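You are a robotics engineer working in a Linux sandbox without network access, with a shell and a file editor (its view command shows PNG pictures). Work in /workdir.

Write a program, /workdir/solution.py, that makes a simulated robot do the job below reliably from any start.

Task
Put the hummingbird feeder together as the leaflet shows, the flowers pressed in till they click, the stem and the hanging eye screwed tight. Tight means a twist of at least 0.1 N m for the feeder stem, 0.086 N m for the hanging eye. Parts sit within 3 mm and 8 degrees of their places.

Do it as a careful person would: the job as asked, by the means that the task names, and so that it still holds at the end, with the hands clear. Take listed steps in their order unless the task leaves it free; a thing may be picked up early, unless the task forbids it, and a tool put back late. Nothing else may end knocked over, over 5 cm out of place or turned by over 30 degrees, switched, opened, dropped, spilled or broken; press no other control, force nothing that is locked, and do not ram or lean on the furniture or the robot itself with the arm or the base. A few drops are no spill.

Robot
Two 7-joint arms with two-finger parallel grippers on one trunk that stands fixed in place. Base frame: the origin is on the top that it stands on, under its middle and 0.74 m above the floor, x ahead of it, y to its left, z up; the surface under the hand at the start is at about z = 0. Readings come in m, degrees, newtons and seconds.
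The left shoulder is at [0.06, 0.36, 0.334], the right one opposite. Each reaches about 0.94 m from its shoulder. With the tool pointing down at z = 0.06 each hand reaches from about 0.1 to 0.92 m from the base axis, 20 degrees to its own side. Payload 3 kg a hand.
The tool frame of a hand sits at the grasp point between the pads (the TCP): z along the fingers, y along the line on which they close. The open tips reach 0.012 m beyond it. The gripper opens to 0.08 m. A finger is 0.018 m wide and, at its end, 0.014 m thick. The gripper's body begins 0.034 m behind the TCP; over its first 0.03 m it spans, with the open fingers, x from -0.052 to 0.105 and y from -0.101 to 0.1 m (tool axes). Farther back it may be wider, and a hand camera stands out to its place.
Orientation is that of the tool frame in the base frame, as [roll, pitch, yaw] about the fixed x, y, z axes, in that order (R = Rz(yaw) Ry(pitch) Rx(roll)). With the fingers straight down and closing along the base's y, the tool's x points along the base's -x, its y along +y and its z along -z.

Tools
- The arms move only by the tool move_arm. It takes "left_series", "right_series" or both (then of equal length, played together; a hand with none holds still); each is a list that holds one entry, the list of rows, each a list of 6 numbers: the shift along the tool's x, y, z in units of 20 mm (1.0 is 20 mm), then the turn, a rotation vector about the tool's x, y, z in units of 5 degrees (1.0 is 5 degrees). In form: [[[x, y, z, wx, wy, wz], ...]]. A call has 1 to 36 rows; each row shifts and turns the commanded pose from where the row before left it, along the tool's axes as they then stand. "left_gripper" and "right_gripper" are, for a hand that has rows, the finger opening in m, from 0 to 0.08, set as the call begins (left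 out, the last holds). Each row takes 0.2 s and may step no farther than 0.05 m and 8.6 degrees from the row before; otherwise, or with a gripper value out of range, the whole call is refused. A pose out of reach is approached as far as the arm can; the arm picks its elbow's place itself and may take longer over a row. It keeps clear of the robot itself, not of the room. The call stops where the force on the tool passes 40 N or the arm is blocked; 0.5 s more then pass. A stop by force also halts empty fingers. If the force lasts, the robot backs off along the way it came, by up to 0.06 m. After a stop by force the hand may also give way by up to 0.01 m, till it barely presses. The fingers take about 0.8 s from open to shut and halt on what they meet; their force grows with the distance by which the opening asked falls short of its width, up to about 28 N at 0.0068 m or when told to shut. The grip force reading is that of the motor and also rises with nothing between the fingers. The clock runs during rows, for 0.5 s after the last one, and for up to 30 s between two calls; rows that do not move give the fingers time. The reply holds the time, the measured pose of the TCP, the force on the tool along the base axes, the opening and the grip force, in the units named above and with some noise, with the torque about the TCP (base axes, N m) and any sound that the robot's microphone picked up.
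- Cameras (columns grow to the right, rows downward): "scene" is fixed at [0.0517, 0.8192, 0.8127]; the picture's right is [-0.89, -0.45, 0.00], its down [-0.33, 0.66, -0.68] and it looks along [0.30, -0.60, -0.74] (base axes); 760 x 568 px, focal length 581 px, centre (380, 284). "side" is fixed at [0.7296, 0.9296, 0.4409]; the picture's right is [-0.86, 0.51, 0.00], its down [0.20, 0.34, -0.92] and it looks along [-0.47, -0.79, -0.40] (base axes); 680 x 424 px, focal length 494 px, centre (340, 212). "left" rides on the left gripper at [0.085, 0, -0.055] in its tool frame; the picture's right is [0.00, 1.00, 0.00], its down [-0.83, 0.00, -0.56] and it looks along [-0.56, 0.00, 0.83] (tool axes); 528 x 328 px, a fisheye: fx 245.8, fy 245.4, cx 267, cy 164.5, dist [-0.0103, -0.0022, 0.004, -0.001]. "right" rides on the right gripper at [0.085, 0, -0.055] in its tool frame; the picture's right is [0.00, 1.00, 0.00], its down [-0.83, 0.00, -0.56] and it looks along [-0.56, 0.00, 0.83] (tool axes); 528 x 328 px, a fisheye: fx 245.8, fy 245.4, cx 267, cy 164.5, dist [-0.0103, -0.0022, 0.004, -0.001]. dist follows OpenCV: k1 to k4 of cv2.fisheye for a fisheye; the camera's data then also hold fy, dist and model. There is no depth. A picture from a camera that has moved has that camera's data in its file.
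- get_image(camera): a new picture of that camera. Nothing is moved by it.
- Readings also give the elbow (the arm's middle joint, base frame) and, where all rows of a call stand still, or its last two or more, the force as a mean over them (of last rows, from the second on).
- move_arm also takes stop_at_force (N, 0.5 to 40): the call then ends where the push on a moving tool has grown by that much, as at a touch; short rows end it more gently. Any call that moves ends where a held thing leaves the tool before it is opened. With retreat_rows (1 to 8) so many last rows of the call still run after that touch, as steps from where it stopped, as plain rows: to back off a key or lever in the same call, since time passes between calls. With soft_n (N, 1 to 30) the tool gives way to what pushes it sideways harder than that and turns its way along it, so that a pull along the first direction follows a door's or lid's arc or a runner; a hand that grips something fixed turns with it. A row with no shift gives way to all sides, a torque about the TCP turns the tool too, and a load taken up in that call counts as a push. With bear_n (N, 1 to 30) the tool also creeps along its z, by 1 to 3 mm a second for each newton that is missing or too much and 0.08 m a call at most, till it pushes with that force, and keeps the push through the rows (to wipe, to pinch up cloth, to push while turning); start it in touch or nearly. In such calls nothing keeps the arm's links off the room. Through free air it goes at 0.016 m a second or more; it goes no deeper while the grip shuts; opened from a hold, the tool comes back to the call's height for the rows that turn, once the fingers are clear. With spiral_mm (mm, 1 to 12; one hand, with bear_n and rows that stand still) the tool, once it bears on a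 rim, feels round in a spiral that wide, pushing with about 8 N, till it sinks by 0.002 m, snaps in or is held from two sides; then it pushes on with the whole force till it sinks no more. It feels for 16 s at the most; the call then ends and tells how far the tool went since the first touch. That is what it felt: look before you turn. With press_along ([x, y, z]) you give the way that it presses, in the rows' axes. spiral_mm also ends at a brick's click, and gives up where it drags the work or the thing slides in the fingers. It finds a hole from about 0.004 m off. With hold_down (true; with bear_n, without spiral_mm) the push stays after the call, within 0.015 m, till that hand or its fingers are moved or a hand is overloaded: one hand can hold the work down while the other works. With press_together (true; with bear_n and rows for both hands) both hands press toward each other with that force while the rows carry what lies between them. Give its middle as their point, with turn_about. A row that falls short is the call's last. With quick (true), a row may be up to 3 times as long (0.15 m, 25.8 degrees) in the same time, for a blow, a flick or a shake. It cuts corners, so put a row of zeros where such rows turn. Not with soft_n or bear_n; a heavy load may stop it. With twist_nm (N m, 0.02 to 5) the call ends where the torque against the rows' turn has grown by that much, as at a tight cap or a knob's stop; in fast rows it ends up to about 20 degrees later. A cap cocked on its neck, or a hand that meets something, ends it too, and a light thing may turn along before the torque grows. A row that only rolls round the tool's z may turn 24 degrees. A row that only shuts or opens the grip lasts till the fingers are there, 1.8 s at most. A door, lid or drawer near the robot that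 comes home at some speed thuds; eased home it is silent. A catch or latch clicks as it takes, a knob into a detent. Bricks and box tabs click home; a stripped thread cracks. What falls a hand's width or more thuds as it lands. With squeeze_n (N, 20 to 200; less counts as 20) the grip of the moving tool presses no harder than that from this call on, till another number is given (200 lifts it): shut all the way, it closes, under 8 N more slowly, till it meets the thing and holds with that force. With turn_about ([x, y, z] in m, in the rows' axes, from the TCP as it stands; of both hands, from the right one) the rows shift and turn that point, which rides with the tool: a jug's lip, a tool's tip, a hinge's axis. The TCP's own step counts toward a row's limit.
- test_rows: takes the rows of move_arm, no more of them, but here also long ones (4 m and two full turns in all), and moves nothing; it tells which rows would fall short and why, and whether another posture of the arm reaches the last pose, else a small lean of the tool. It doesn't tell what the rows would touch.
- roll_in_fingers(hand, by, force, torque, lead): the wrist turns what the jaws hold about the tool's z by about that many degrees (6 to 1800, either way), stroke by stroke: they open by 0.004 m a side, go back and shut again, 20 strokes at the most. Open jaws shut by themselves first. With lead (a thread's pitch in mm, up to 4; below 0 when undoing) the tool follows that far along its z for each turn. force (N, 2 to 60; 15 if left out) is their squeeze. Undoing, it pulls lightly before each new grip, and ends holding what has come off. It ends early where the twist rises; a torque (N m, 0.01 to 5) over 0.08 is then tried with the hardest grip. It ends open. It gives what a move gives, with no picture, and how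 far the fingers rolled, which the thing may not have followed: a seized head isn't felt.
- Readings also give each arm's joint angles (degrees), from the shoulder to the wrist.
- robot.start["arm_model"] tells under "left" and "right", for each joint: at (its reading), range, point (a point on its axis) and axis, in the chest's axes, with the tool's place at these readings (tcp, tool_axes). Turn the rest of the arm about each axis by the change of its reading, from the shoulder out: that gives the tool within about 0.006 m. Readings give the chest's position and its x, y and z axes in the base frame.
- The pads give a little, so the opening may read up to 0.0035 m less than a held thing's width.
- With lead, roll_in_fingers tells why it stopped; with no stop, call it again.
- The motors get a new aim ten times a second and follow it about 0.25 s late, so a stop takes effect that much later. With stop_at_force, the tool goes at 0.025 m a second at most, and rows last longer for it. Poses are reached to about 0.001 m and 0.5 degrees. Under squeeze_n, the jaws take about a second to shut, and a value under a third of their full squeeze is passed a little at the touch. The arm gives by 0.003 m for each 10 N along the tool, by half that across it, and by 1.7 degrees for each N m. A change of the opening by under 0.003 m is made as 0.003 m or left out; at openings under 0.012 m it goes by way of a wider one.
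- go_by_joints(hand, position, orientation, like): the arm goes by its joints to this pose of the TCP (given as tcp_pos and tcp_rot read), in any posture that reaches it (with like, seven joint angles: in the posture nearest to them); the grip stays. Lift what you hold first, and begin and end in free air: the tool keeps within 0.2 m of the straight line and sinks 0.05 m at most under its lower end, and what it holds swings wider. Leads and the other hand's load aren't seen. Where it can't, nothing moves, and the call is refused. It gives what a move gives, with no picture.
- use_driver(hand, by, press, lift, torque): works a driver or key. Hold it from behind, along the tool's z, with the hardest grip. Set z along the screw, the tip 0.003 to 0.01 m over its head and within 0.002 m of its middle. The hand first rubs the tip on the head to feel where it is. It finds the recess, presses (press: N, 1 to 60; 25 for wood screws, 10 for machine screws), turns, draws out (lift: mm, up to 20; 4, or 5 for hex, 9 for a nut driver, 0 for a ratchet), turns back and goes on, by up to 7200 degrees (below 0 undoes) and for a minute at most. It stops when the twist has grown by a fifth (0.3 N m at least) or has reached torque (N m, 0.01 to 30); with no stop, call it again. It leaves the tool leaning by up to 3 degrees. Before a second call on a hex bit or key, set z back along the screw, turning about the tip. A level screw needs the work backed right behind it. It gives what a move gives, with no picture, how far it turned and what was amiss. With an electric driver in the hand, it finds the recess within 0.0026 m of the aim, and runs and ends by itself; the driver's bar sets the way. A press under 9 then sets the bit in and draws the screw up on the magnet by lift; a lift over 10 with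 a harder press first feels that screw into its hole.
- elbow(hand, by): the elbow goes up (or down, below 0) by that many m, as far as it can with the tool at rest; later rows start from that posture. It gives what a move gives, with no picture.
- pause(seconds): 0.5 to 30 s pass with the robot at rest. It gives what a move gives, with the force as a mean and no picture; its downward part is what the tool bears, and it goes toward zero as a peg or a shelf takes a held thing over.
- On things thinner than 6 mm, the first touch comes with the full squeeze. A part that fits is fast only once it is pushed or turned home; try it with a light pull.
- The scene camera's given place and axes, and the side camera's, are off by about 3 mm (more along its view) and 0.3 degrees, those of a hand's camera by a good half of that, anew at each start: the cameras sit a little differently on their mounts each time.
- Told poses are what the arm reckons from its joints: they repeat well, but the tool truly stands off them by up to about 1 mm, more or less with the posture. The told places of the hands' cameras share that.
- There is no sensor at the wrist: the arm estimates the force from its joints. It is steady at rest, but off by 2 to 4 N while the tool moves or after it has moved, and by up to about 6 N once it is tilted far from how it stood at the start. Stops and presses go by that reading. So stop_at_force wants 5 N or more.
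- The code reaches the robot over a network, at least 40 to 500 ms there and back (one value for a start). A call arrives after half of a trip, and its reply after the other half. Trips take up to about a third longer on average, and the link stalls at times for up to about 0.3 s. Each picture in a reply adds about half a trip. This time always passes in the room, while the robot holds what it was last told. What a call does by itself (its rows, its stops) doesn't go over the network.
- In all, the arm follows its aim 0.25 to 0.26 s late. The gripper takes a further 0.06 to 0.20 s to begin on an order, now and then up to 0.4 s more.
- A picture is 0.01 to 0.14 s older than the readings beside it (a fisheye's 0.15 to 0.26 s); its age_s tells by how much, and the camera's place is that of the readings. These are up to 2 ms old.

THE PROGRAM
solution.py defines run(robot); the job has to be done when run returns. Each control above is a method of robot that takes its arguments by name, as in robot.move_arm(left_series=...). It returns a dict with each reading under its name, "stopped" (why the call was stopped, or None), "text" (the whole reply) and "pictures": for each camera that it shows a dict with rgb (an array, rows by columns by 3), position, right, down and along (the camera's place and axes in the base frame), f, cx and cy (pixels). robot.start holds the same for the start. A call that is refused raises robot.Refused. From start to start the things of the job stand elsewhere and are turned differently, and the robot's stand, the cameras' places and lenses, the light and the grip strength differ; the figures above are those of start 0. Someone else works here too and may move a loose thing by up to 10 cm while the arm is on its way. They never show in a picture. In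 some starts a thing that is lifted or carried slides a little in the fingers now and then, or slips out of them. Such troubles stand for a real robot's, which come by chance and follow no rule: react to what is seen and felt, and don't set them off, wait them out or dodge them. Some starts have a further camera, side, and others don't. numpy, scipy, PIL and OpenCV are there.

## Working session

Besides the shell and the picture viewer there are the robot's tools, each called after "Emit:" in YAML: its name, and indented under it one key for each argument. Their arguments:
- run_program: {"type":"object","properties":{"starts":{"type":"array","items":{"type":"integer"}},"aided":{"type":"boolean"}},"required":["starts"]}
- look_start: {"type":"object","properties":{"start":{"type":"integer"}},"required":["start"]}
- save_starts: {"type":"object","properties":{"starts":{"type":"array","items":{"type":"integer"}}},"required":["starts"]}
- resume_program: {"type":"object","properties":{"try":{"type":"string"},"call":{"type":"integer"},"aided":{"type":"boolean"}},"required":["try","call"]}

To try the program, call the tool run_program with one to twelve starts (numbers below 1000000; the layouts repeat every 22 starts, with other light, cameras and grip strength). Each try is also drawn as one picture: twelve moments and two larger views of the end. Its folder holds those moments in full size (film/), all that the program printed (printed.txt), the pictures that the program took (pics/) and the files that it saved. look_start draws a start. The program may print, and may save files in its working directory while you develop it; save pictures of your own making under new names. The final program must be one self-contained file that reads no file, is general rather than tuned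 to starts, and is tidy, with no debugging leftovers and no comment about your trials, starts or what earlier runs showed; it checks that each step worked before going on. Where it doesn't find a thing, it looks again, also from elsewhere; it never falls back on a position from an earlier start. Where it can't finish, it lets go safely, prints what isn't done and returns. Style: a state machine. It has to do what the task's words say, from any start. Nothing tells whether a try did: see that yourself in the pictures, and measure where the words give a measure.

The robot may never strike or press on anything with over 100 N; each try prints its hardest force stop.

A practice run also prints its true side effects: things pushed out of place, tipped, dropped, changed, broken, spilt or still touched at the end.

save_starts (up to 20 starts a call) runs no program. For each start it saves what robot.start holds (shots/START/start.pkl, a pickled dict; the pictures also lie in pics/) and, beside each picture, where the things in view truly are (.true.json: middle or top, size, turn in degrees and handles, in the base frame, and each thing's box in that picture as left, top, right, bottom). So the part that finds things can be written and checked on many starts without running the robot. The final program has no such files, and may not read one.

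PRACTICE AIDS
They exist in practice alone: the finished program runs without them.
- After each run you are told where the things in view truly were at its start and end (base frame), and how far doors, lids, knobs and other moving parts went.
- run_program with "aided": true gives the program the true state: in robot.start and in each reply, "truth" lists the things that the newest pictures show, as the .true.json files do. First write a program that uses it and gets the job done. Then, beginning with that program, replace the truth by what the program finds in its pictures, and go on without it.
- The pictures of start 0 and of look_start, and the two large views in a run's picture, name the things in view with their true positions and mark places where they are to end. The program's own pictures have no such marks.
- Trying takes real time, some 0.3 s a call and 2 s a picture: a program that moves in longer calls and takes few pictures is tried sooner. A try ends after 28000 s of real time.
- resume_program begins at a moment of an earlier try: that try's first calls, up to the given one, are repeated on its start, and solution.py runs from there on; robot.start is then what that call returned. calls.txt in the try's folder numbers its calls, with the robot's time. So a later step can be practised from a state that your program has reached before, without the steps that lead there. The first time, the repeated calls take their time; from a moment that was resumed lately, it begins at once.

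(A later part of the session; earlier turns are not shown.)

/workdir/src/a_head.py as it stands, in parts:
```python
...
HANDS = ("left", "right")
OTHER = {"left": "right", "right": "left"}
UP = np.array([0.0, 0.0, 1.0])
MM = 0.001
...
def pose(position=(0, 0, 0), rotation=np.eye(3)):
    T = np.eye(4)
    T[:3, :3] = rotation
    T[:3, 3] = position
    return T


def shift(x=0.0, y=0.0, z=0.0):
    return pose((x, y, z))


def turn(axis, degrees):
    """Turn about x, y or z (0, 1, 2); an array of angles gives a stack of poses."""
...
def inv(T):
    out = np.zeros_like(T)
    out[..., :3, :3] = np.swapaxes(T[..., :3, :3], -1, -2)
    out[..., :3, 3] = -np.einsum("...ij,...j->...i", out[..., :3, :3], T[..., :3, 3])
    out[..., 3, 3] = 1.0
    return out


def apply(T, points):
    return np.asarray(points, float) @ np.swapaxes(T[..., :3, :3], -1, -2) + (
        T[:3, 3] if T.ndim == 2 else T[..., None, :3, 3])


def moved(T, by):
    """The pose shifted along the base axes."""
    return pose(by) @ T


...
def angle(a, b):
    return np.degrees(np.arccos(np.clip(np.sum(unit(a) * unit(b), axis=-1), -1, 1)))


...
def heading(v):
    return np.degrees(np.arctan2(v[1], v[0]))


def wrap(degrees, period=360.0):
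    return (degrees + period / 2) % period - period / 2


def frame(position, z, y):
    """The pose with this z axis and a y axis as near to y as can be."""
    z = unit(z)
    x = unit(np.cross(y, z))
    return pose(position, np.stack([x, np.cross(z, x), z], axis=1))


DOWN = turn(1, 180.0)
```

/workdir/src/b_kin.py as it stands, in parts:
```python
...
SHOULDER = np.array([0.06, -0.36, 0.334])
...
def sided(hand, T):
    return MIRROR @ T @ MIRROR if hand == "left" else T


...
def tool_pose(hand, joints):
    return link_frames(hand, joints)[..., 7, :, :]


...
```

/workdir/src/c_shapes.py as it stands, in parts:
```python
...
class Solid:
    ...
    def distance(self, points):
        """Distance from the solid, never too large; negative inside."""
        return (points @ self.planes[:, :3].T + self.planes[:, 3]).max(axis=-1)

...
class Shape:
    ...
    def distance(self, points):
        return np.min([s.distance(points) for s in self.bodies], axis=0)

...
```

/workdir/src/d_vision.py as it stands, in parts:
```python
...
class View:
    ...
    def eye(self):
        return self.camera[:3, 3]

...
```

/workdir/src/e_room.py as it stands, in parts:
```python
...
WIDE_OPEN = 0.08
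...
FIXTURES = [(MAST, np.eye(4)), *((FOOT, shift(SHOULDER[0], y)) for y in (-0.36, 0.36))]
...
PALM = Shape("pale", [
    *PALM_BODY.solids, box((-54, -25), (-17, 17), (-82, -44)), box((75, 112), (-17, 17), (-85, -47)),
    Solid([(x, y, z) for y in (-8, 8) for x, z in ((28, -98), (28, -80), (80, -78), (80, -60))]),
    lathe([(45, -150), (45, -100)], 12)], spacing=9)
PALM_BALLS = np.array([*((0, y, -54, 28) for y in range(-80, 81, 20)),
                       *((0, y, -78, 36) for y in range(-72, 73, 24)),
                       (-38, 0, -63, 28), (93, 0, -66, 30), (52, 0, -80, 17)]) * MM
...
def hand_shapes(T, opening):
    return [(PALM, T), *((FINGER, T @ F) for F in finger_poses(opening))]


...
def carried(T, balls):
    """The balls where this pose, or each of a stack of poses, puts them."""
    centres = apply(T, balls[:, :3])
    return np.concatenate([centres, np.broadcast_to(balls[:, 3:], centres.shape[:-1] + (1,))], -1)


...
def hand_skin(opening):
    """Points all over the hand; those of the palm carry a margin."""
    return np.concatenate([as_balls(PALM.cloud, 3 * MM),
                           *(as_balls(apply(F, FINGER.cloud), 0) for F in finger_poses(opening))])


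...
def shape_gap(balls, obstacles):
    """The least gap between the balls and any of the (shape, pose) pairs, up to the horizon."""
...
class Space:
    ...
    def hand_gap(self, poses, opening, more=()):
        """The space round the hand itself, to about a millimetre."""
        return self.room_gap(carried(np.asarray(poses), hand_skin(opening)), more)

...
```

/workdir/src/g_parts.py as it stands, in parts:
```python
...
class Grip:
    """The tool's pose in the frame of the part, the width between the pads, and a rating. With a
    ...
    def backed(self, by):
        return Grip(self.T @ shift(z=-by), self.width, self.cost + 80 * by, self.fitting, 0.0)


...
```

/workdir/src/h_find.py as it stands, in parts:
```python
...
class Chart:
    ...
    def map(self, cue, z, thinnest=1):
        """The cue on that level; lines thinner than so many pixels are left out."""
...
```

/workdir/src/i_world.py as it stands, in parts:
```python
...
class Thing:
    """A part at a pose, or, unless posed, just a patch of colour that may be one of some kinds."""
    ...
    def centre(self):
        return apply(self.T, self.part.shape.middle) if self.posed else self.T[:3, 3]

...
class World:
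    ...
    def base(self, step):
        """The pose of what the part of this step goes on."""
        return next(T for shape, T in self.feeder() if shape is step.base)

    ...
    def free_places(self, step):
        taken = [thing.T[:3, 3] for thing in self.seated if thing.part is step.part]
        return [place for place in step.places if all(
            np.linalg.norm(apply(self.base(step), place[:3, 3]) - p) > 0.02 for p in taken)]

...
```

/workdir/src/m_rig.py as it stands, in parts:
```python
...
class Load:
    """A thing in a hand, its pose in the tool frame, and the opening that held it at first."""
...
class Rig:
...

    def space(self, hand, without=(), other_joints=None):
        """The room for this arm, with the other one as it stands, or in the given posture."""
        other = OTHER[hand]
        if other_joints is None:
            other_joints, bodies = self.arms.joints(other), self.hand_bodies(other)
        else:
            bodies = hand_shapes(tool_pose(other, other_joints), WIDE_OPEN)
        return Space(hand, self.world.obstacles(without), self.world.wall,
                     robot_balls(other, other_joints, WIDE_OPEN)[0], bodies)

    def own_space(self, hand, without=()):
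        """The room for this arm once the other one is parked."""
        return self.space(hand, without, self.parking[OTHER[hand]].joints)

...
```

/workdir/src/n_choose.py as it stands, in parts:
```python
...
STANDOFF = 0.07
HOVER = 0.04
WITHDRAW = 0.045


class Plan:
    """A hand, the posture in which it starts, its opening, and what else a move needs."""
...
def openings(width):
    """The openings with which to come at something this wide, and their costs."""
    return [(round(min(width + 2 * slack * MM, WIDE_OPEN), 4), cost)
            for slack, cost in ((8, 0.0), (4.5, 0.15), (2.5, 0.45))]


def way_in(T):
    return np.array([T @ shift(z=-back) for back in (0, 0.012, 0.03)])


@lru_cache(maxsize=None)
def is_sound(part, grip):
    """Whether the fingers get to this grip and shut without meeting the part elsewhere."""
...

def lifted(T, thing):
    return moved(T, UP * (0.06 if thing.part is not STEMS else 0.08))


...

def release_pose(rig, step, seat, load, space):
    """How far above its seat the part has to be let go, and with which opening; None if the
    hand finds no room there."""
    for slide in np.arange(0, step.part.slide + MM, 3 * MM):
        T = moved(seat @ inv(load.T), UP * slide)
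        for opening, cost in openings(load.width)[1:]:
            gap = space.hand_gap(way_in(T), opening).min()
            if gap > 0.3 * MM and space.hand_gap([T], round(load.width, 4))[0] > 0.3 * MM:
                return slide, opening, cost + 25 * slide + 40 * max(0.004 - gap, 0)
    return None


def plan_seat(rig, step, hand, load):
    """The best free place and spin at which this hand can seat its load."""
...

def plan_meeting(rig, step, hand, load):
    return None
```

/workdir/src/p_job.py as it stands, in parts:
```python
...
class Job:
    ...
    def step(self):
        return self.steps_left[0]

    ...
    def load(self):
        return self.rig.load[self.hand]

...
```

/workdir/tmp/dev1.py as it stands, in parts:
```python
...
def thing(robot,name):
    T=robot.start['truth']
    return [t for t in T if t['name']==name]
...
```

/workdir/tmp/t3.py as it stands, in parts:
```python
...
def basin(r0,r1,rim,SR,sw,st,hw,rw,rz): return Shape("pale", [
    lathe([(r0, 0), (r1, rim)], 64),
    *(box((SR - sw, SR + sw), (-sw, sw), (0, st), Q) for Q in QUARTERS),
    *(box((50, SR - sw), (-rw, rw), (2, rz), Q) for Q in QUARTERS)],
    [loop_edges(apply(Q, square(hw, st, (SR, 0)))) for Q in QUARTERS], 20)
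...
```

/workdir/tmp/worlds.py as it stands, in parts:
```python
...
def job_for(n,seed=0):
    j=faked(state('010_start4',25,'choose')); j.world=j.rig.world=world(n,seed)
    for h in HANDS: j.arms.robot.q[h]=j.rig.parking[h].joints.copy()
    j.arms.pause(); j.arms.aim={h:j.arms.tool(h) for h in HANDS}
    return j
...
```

View /workdir/tmp/v.png

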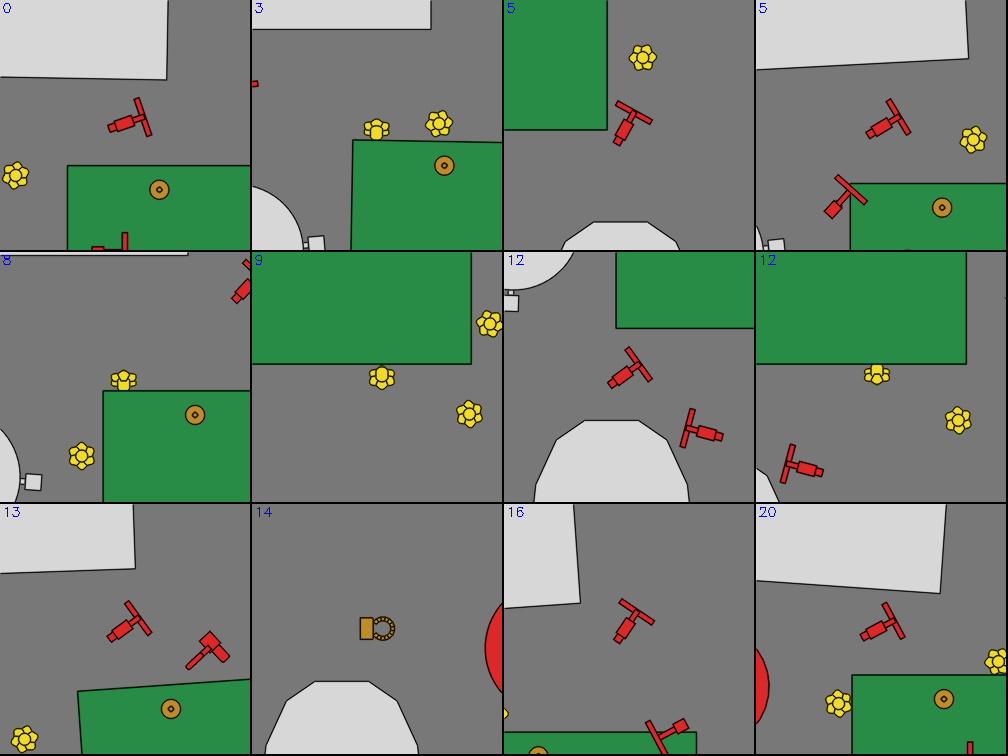

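```bash
cd /workdir; python - <<'EOF'
p='src/n_choose.py'; s=open(p).read()
a=s.index("@lru_cache(maxsize=None)\ndef is_sound"); b=s.index("def release_pose")
s=s[:a]+'''def own_gap(part, poses, opening):
    return shape_gap(carried(poses, hand_skin(round(opening, 4))), [(part.shape, np.eye(4))]).min()


@lru_cache(maxsize=None)
def is_sound(part, grip):
    """Whether the fingers get to this grip and shut without meeting the part elsewhere."""
    return (own_gap(part, way_in(grip.T), openings(grip.width)[-1][0]) > 0
            and own_gap(part, grip.T, grip.width + 1.2 * MM) > 0)


def pinches(thing):
    """Grips from all sides above that catch whatever of the part comes between the pads."""
    shape, found = thing.part.shape, []
    cloud = apply(thing.T, shape.cloud)
    cores = [shape.middle] + [max(shape.solids, key=lambda solid: solid.volume).middle]
    leans = [(0, 0), (-22, 0), (22, 0), (-40, 0), (0, -14), (0, 14), (-25, -14), (-25, 14)]
    for core, yaw, (pitch, roll) in product(cores, range(0, 360, 15), leans):
        T = pose(apply(thing.T, core)) @ turn(2, yaw) @ turn(1, pitch) @ turn(0, roll) @ DOWN
        tips = apply(T, [(x, y, 0.012) for x in (-0.009, 0.009) for y in (-0.032, 0.032)])
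        T = T @ shift(z=min(0, (tips[:, 2].min() - cloud[:, 2].min() - 2 * MM) / -T[2, 2]))
        local = apply(inv(T), cloud)
        local = local[(np.abs(local[:, 0]) < 9.5 * MM) & (local[:, 2] < 12 * MM)]
        if len(local) < 30:
            continue
        low, high = local[:, 1].min(), local[:, 1].max()
        a, b = (local[np.abs(local[:, 1] - y) < 0.5 * MM].mean(axis=0) for y in (low, high))
        skew = angle(b - a, (0, 1, 0))
        if skew < 35 and max(a[2], b[2]) < 10 * MM and high - low < 0.06:
            found.append(Grip(inv(thing.T) @ T @ shift(y=(low + high) / 2), round(high - low, 3),
                              0.02 * skew + 30 * max(abs(a[0]), abs(b[0])), False, 3 * MM))
    return found


def roomy_grips(space, thing, candidates):
    """The grips for which there is room where the thing lies, as (cost, grip, opening)."""
    found = []
    for grip in candidates:
        T = thing.T @ grip.T
        if T[2, 2] > -0.3 or apply(T, PALM.corners)[:, 2].min() < 0:
            continue
        last, narrowest = grip.backed(grip.spare), openings(grip.width)[-1][0]
        if space.hand_gap([thing.T @ last.T], narrowest)[0] < 0 or not is_sound(thing.part, grip):
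            continue
        variants = sorted(((grip.backed(by), opening, cost) for opening, cost in openings(grip.width)
                           for by in np.linspace(0, grip.spare, 4)), key=lambda v: v[0].cost + v[2])
        for variant, opening, cost in variants:
            gap = space.hand_gap(way_in(thing.T @ variant.T), opening).min()
            if gap > 1.0 * MM:
                found.append((variant.cost + cost + 80 * max(0.004 - gap, 0)
                              + 0.3 * (angle(T[:3, 2], -UP) / 45) ** 2, variant, opening))
                break
    return sorted(found, key=lambda option: option[0])


def lifted(T):
    return moved(T, UP * 0.07)


def plan_fetch(rig, step, thing):
    """The best way to take the thing: to seat it at once, or else to hand it over, or else to
    lay it down in the open. The plan's onward tells which."""
    spaces = {hand: rig.own_space(hand, [thing]) for hand in HANDS}
    ways = [(plan_seat, lambda: [grip for grip in thing.part.grips if grip.fitting], 8)]
    if thing.T[2, 2] < 0.5 or not thing.small:
        ways.append((plan_meeting, lambda: thing.part.grips, 2))
    if thing.small:
        ways.append((plan_laying, lambda: thing.part.grips + pinches(thing), 4))
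    best = None
    for number, (onward, candidates, enough) in enumerate(ways):
        tried = 0
        for cost, grip, opening in roomy_grips(spaces["left"], thing, candidates()):
            T, cost = thing.T @ grip.T, cost + 3 * number
            reaches = [(rig.reach(spaces[hand], T @ shift(z=-STANDOFF), [T, lifted(T)]), hand)
                       for hand in HANDS]
            for reach, hand in sorted((pair for pair in reaches if pair[0]),
                                      key=lambda pair: pair[0].cost):
                if best and cost + reach.cost + 0.3 > best.cost:
                    continue
                tried += 1
                then = onward(rig, step, hand, Load(thing, inv(grip.T), grip.width))
                if then and (best is None or cost + reach.cost + then.cost < best.cost):
                    best = Plan(hand, reach, cost + reach.cost + then.cost, opening, grip=grip,
                                onward=onward)
            if tried > (enough if best else 30):
                break
        if best and best.cost < 6 + 3 * number:
            break
    return best


'''+s[b:]
a=s.index("def plan_meeting")
s=s[:a]+'''def second_grips(load):
    """The fitting grips that another hand can take on a held part, as (cost, grip, opening)."""
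    part, found = load.thing.part, []
    first = inv(load.T)
    loose = round(load.width + 9 * MM, 4)
    holder = hand_shapes(first, load.width) + [
        body for T in way_in(first) for body in hand_shapes(T, loose)]
    for grip in sorted(part.grips, key=lambda grip: grip.cost):
        if grip.fitting and angle(grip.T[:3, 2], first[:3, 2]) > 60 and grip.cost < 0.2:
            grip, opening = grip.backed(1 * MM), openings(grip.width)[1][0]
            gap = shape_gap(carried(way_in(grip.T), hand_skin(opening)), holder).min()
            if gap > 1.0 * MM and shape_gap(carried(grip.T, PALM_BALLS), holder) > -0.01:
                found.append((grip.cost + 100 * max(0.004 - gap, 0), grip, opening))
    return sorted(found, key=lambda option: option[0])


def plan_meeting(rig, step, giver, load):
    """Where both hands meet, and how the other one takes the part so that it can seat it."""
    taker, best, tried = OTHER[giver], None, 0
    spaces = {hand: rig.own_space(hand, [load.thing]) for hand in HANDS}
    across = np.array([0.0, 1.0 if giver == "right" else -1.0, 0.0])
    for cost, grip, opening in second_grips(load)[:24:2] or second_grips(load):
        seat = plan_seat(rig, step, taker, Load(load.thing, inv(grip.T), grip.width))
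        if seat is None:
            continue
        first, second = inv(load.T)[:3, 2], grip.T[:3, 2]
        pair = frame(grip.T[:3, 3], first - second, first + second + 1e-3 * grip.T[:3, 0])
        for point, swing in product(MEETING_POINTS, range(0, 360, 45)):
            if abs(wrap(swing - 45)) > 45 and angle(first, second) < 140:
                continue
            part_pose = frame(point, across, turn(1, -swing)[:3, :3] @ -UP) @ inv(pair)
            give, take = part_pose @ inv(load.T), part_pose @ grip.T
            giving = rig.reach(spaces[giver], give, [give @ shift(z=-STANDOFF)], load.width,
                               load.body(), least=0.015)
            if giving is None or (best and cost + seat.cost + giving.cost > best.cost):
                continue
            space = rig.space(taker, [load.thing], giving.joints, load.width)
            taking = rig.reach(space, take @ shift(z=-STANDOFF), [take], opening)
            total = taking and cost + seat.cost + giving.cost + taking.cost
            if taking and (best is None or total < best.cost):
                best = Plan(taker, taking, total, opening, grip=grip, giving=giving)
        tried += 1
        if best and tried > 1:
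            break
    return best


def plan_laying(rig, step, hand, load):
    """A place in the open where this hand can lay its load down."""
    world, space, shape = rig.world, rig.own_space(hand, [load.thing]), load.thing.part.shape
    xy = np.mgrid[0.2:0.56:0.03, world.ends[0] + 0.12:world.ends[1] - 0.12:0.03].reshape(2, -1).T
    room = np.full(len(xy), 0.07)
    for body, T in FIXTURES + space.obstacles:
        for z, needed in ((0.01, shape.radius), (0.07, 0.08)):
            points = np.column_stack([xy, np.full(len(xy), z)])
            room = np.minimum(room, body.distance(apply(inv(T), points)) - needed)
    shoulder = sided(hand, pose(SHOULDER))[:2, 3]
    costs = (30 * (0.07 - room) + 4 * np.abs(np.linalg.norm(xy - shoulder, axis=1) - 0.45)
             + np.linalg.norm(xy - load.thing.centre[:2], axis=1))
    as_taken = load.thing.T @ inv(load.T)
    for index, attitude in product(np.argsort(costs)[:8], (as_taken, DOWN)):
        if room[index] < 5 * MM:
            continue
        for spin in (0, 90, -90, 180):
            T = turn(2, heading(xy[index] - shoulder) + spin - heading(-attitude[:3, 0])) @ attitude
            T = moved(T, np.append(xy[index] - apply(T @ load.T, shape.middle)[:2], 0))
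            opening = openings(load.width)[1][0]
            lowest = min(apply(T @ load.T, shape.corners)[:, 2].min(),
                         apply(T, hand_skin(opening)[:, :3])[:, 2].min() - 2 * MM)
            T = moved(T, UP * (1.5 * MM - lowest))
            reach = space.hand_gap(way_in(T), opening).min() > 0 and rig.reach(
                space, lifted(T), [T, T @ shift(z=-WITHDRAW)], load.width, load.body())
            if reach and reach.cost < 3:
                return Plan(hand, reach, reach.cost, opening, T=T)
    return None
'''
s=s.replace("WITHDRAW = 0.045\n","WITHDRAW = 0.045\nMEETING_POINTS = [(0.44, 0.0, 0.33), (0.5, 0.0, 0.39)]\n")
s=s.replace("second_grips(load)[:24:2] or second_grips(load)","second_grips(load)[:12]")
open(p,'w').write(s)
p='src/m_rig.py'; s=open(p).read()
s=s.replace("def space(self, hand, without=(), other_joints=None):","def space(self, hand, without=(), other_joints=None, other_opening=WIDE_OPEN):")
s=s.replace("hand_shapes(tool_pose(other, other_joints), WIDE_OPEN)","hand_shapes(tool_pose(other, other_joints), other_opening)")
open(p,'w').write(s)
p='src/p_job.py'; s=open(p).read()
s=s.replace("lifted(T, thing)","lifted(T)")
open(p,'w').write(s)
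EOF
cat > tmp/t20.py <<'EOF'
exec(open('tmp/lib.py').read()); exec(open('tmp/worlds.py').read())
def seat(j,th,place=None):
    st=j.step; w=j.world; w.loose.remove(th); th.T=w.base(st)@w.free_places(st)[0]; w.seated.append(th)
for n in map(int,sys.argv[1:]):
    j=job_for(n); w=j.world; out=[]; t0=time.time()
    while j.steps_left:
        ths=[t for t in w.loose if t.part is j.step.part]
        if not ths: out.append('missing '+j.step.part.name); w.loose.append(Thing((j.step.part,),np.eye(4))); seat(j,w.loose[-1]); continue
        th=min(ths,key=lambda t:np.linalg.norm(t.centre-w.basin[:3,3])); t=time.time(); p=plan_fetch(j.rig,j.step,th); t=time.time()-t
        tag='%s(%.2f,%.2f t%.0f)'%(th.part.name.split()[-1],*th.centre[:2],angle(th.T[:3,2],UP))
        if p is None: out.append(tag+' NONE')
        elif p.onward is not plan_seat or p.cost>5 or t>8: out.append(tag+' %s %s %.1f %.0fs'%(p.onward.__name__[5:9],p.hand[0],p.cost,t))
        seat(j,th)
    print(n,'; '.join(out),'| %.0fs'%(time.time()-t0),flush=True)
EOF
export OMP_NUM_THREADS=1 OPENBLAS_NUM_THREADS=1; timeout 550 python tmp/t20.py $(seq 0 10) > tmp/o1 2>&1 & timeout 550 python tmp/t20.py $(seq 11 21) > tmp/o2 2>&1; wait; cat tmp/o1 tmp/o2
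```

```text
0 perch(0.48,-0.13 t36) NONE; perch(0.34,-0.37 t90) layi r 10.4 3s; flower(0.18,-0.18 t180) meet l 7.1 8s; guard(0.41,0.35 t0) NONE; moat(0.29,0.54 t0) seat l 5.9 2s; eye(0.56,0.46 t90) meet l 6.2 0s | 105s
1 perch(0.53,-0.06 t36) layi r 4.4 1s; cover(0.26,0.42 t0) seat l 15.1 4s; guard(0.46,0.41 t0) NONE; bead(0.63,0.60 t0) seat l 2.8 16s; moat(0.26,0.61 t0) seat l 6.4 9s; eye(0.45,0.53 t90) meet l 7.1 0s | 122s
2 guard(0.36,0.23 t0) NONE; eye(0.47,0.41 t90) meet l 6.6 0s | 95s
3 perch(0.12,-0.16 t36) layi l 4.1 2s; perch(0.41,-0.35 t157) meet l 7.1 3s; flower(0.47,-0.04 t49) layi r 4.1 2s; guard(0.56,0.44 t0) NONE; eye(0.51,0.57 t90) meet l 6.3 0s | 88s
4 perch(0.51,-0.00 t36) layi r 4.1 1s; flower(0.20,-0.19 t0) layi l 4.0 5s; guard(0.40,0.44 t0) NONE; eye(0.49,0.57 t90) meet l 6.2 0s | 102s
11 perch(0.47,-0.42 t36) layi r 4.2 1s; perch(0.56,-0.49 t36) layi r 3.6 1s; flower(0.17,-0.54 t0) layi r 5.8 9s; flower(0.21,-0.59 t123) meet r 8.5 9s; flower(0.34,-0.67 t0) layi r 4.3 11s; stem(0.41,-0.47 t0) NONE; guard(0.43,0.07 t0) NONE; bead(0.42,-0.09 t0) seat l 1.5 9s; eye(0.43,0.24 t90) meet r 6.3 1s | 128s
12 perch(0.18,-0.38 t36) seat r 22.1 1s; perch(0.47,-0.51 t90) meet r 6.3 2s; perch(0.12,-0.46 t36) layi r 6.5 0s; flower(0.22,-0.55 t52) layi r 18.3 1s; flower(0.17,-0.64 t0) seat r 6.5 4s; guard(0.45,0.00 t0) NONE; eye(0.42,0.17 t90) meet r 6.0 1s | 98s
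13 perch(0.52,-0.19 t36) layi r 4.4 1s; perch(0.50,-0.28 t90) meet r 7.4 2s; perch(0.32,-0.45 t90) meet r 8.9 2s; flower(0.47,-0.44 t123) meet r 7.4 10s; guard(0.45,0.24 t0) NONE; eye(0.57,0.27 t90) layi l 7.3 2s | 104s
14 perch(0.40,-0.60 t157) layi r 6.8 3s; flower(0.58,-0.53 t123) meet r 7.0 9s; flower(0.23,-0.57 t0) layi r 7.1 4s; guard(0.54,0.19 t0) NONE; eye(0.19,0.32 t90) layi r 9.1 1s | 108s
15 guard(0.67,0.56 t0) NONE; eye(0.52,0.30 t90) meet l 6.3 0s | 95s
```

```bash
cd /workdir; ls src tmp; wc -l src/*; cat tmp/build.sh
```

```text
src:
a_head.py
b_kin.py
c_shapes.py
d_vision.py
e_room.py
f_plan.py
g_parts.py
h_find.py
i_world.py
k_arms.py
m_rig.py
n_choose.py
p_job.py

tmp:
build.sh
dev1.py
explore1.py
fake.py
lay.py
leaf.png
leaf.py
lib.py
m0.png
m1.png
m1.py
m2.png
m2.py
m3.png
m3.py
meas.py
mont.py
o1
o2
ortho.py
shapefit.py
t1.py
t10.py
t11.py
t12.py
t13.py
t14.py
t15.py
t16.py
t17.py
t18.py
t19.py
t2.py
t20.py
t21.py
t3.py
t4.py
t5.py
t6.py
t7.py
t8.py
t9.py
tk.py
tr.py
v.png
v1.png
view.py
worlds.py
x1.py
x2.py
x_collect.py
x_survey.py
z_dev.py
   119 src/a_head.py
    97 src/b_kin.py
   205 src/c_shapes.py
   262 src/d_vision.py
   138 src/e_room.py
   146 src/f_plan.py
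   130 src/g_parts.py
   255 src/h_find.py
   192 src/i_world.py
    83 src/k_arms.py
   107 src/m_rig.py
   234 src/n_choose.py
   213 src/p_job.py
  2181 total
#!/bin/bash
# usage: build.sh [extra files] -> solution.py ; SNAP="try call" embeds the state saved at that call
cd /workdir; cat src/[a-y]_*.py "$@" > solution.py
if [ -n "$SNAP" ]; then python - $SNAP >> solution.py <<'PY'
import sys,pickle,zlib,base64
f=open(f'/workdir/runs/{sys.argv[1]}/events.pkl','rb'); got=None
try:
    while True:
        n,tag,b=pickle.load(f)
        if n==int(sys.argv[2]) and tag.startswith('state') and (len(sys.argv)<4 or sys.argv[3] in tag) and got is None: got=(tag,b)
except EOFError: pass
print('SNAP =',(int(sys.argv[2]),base64.b64encode(zlib.compress(got[1])).decode())); print(got[0],file=sys.stderr)
PY
fi
python -m py_compile solution.py && wc -l solution.py
```

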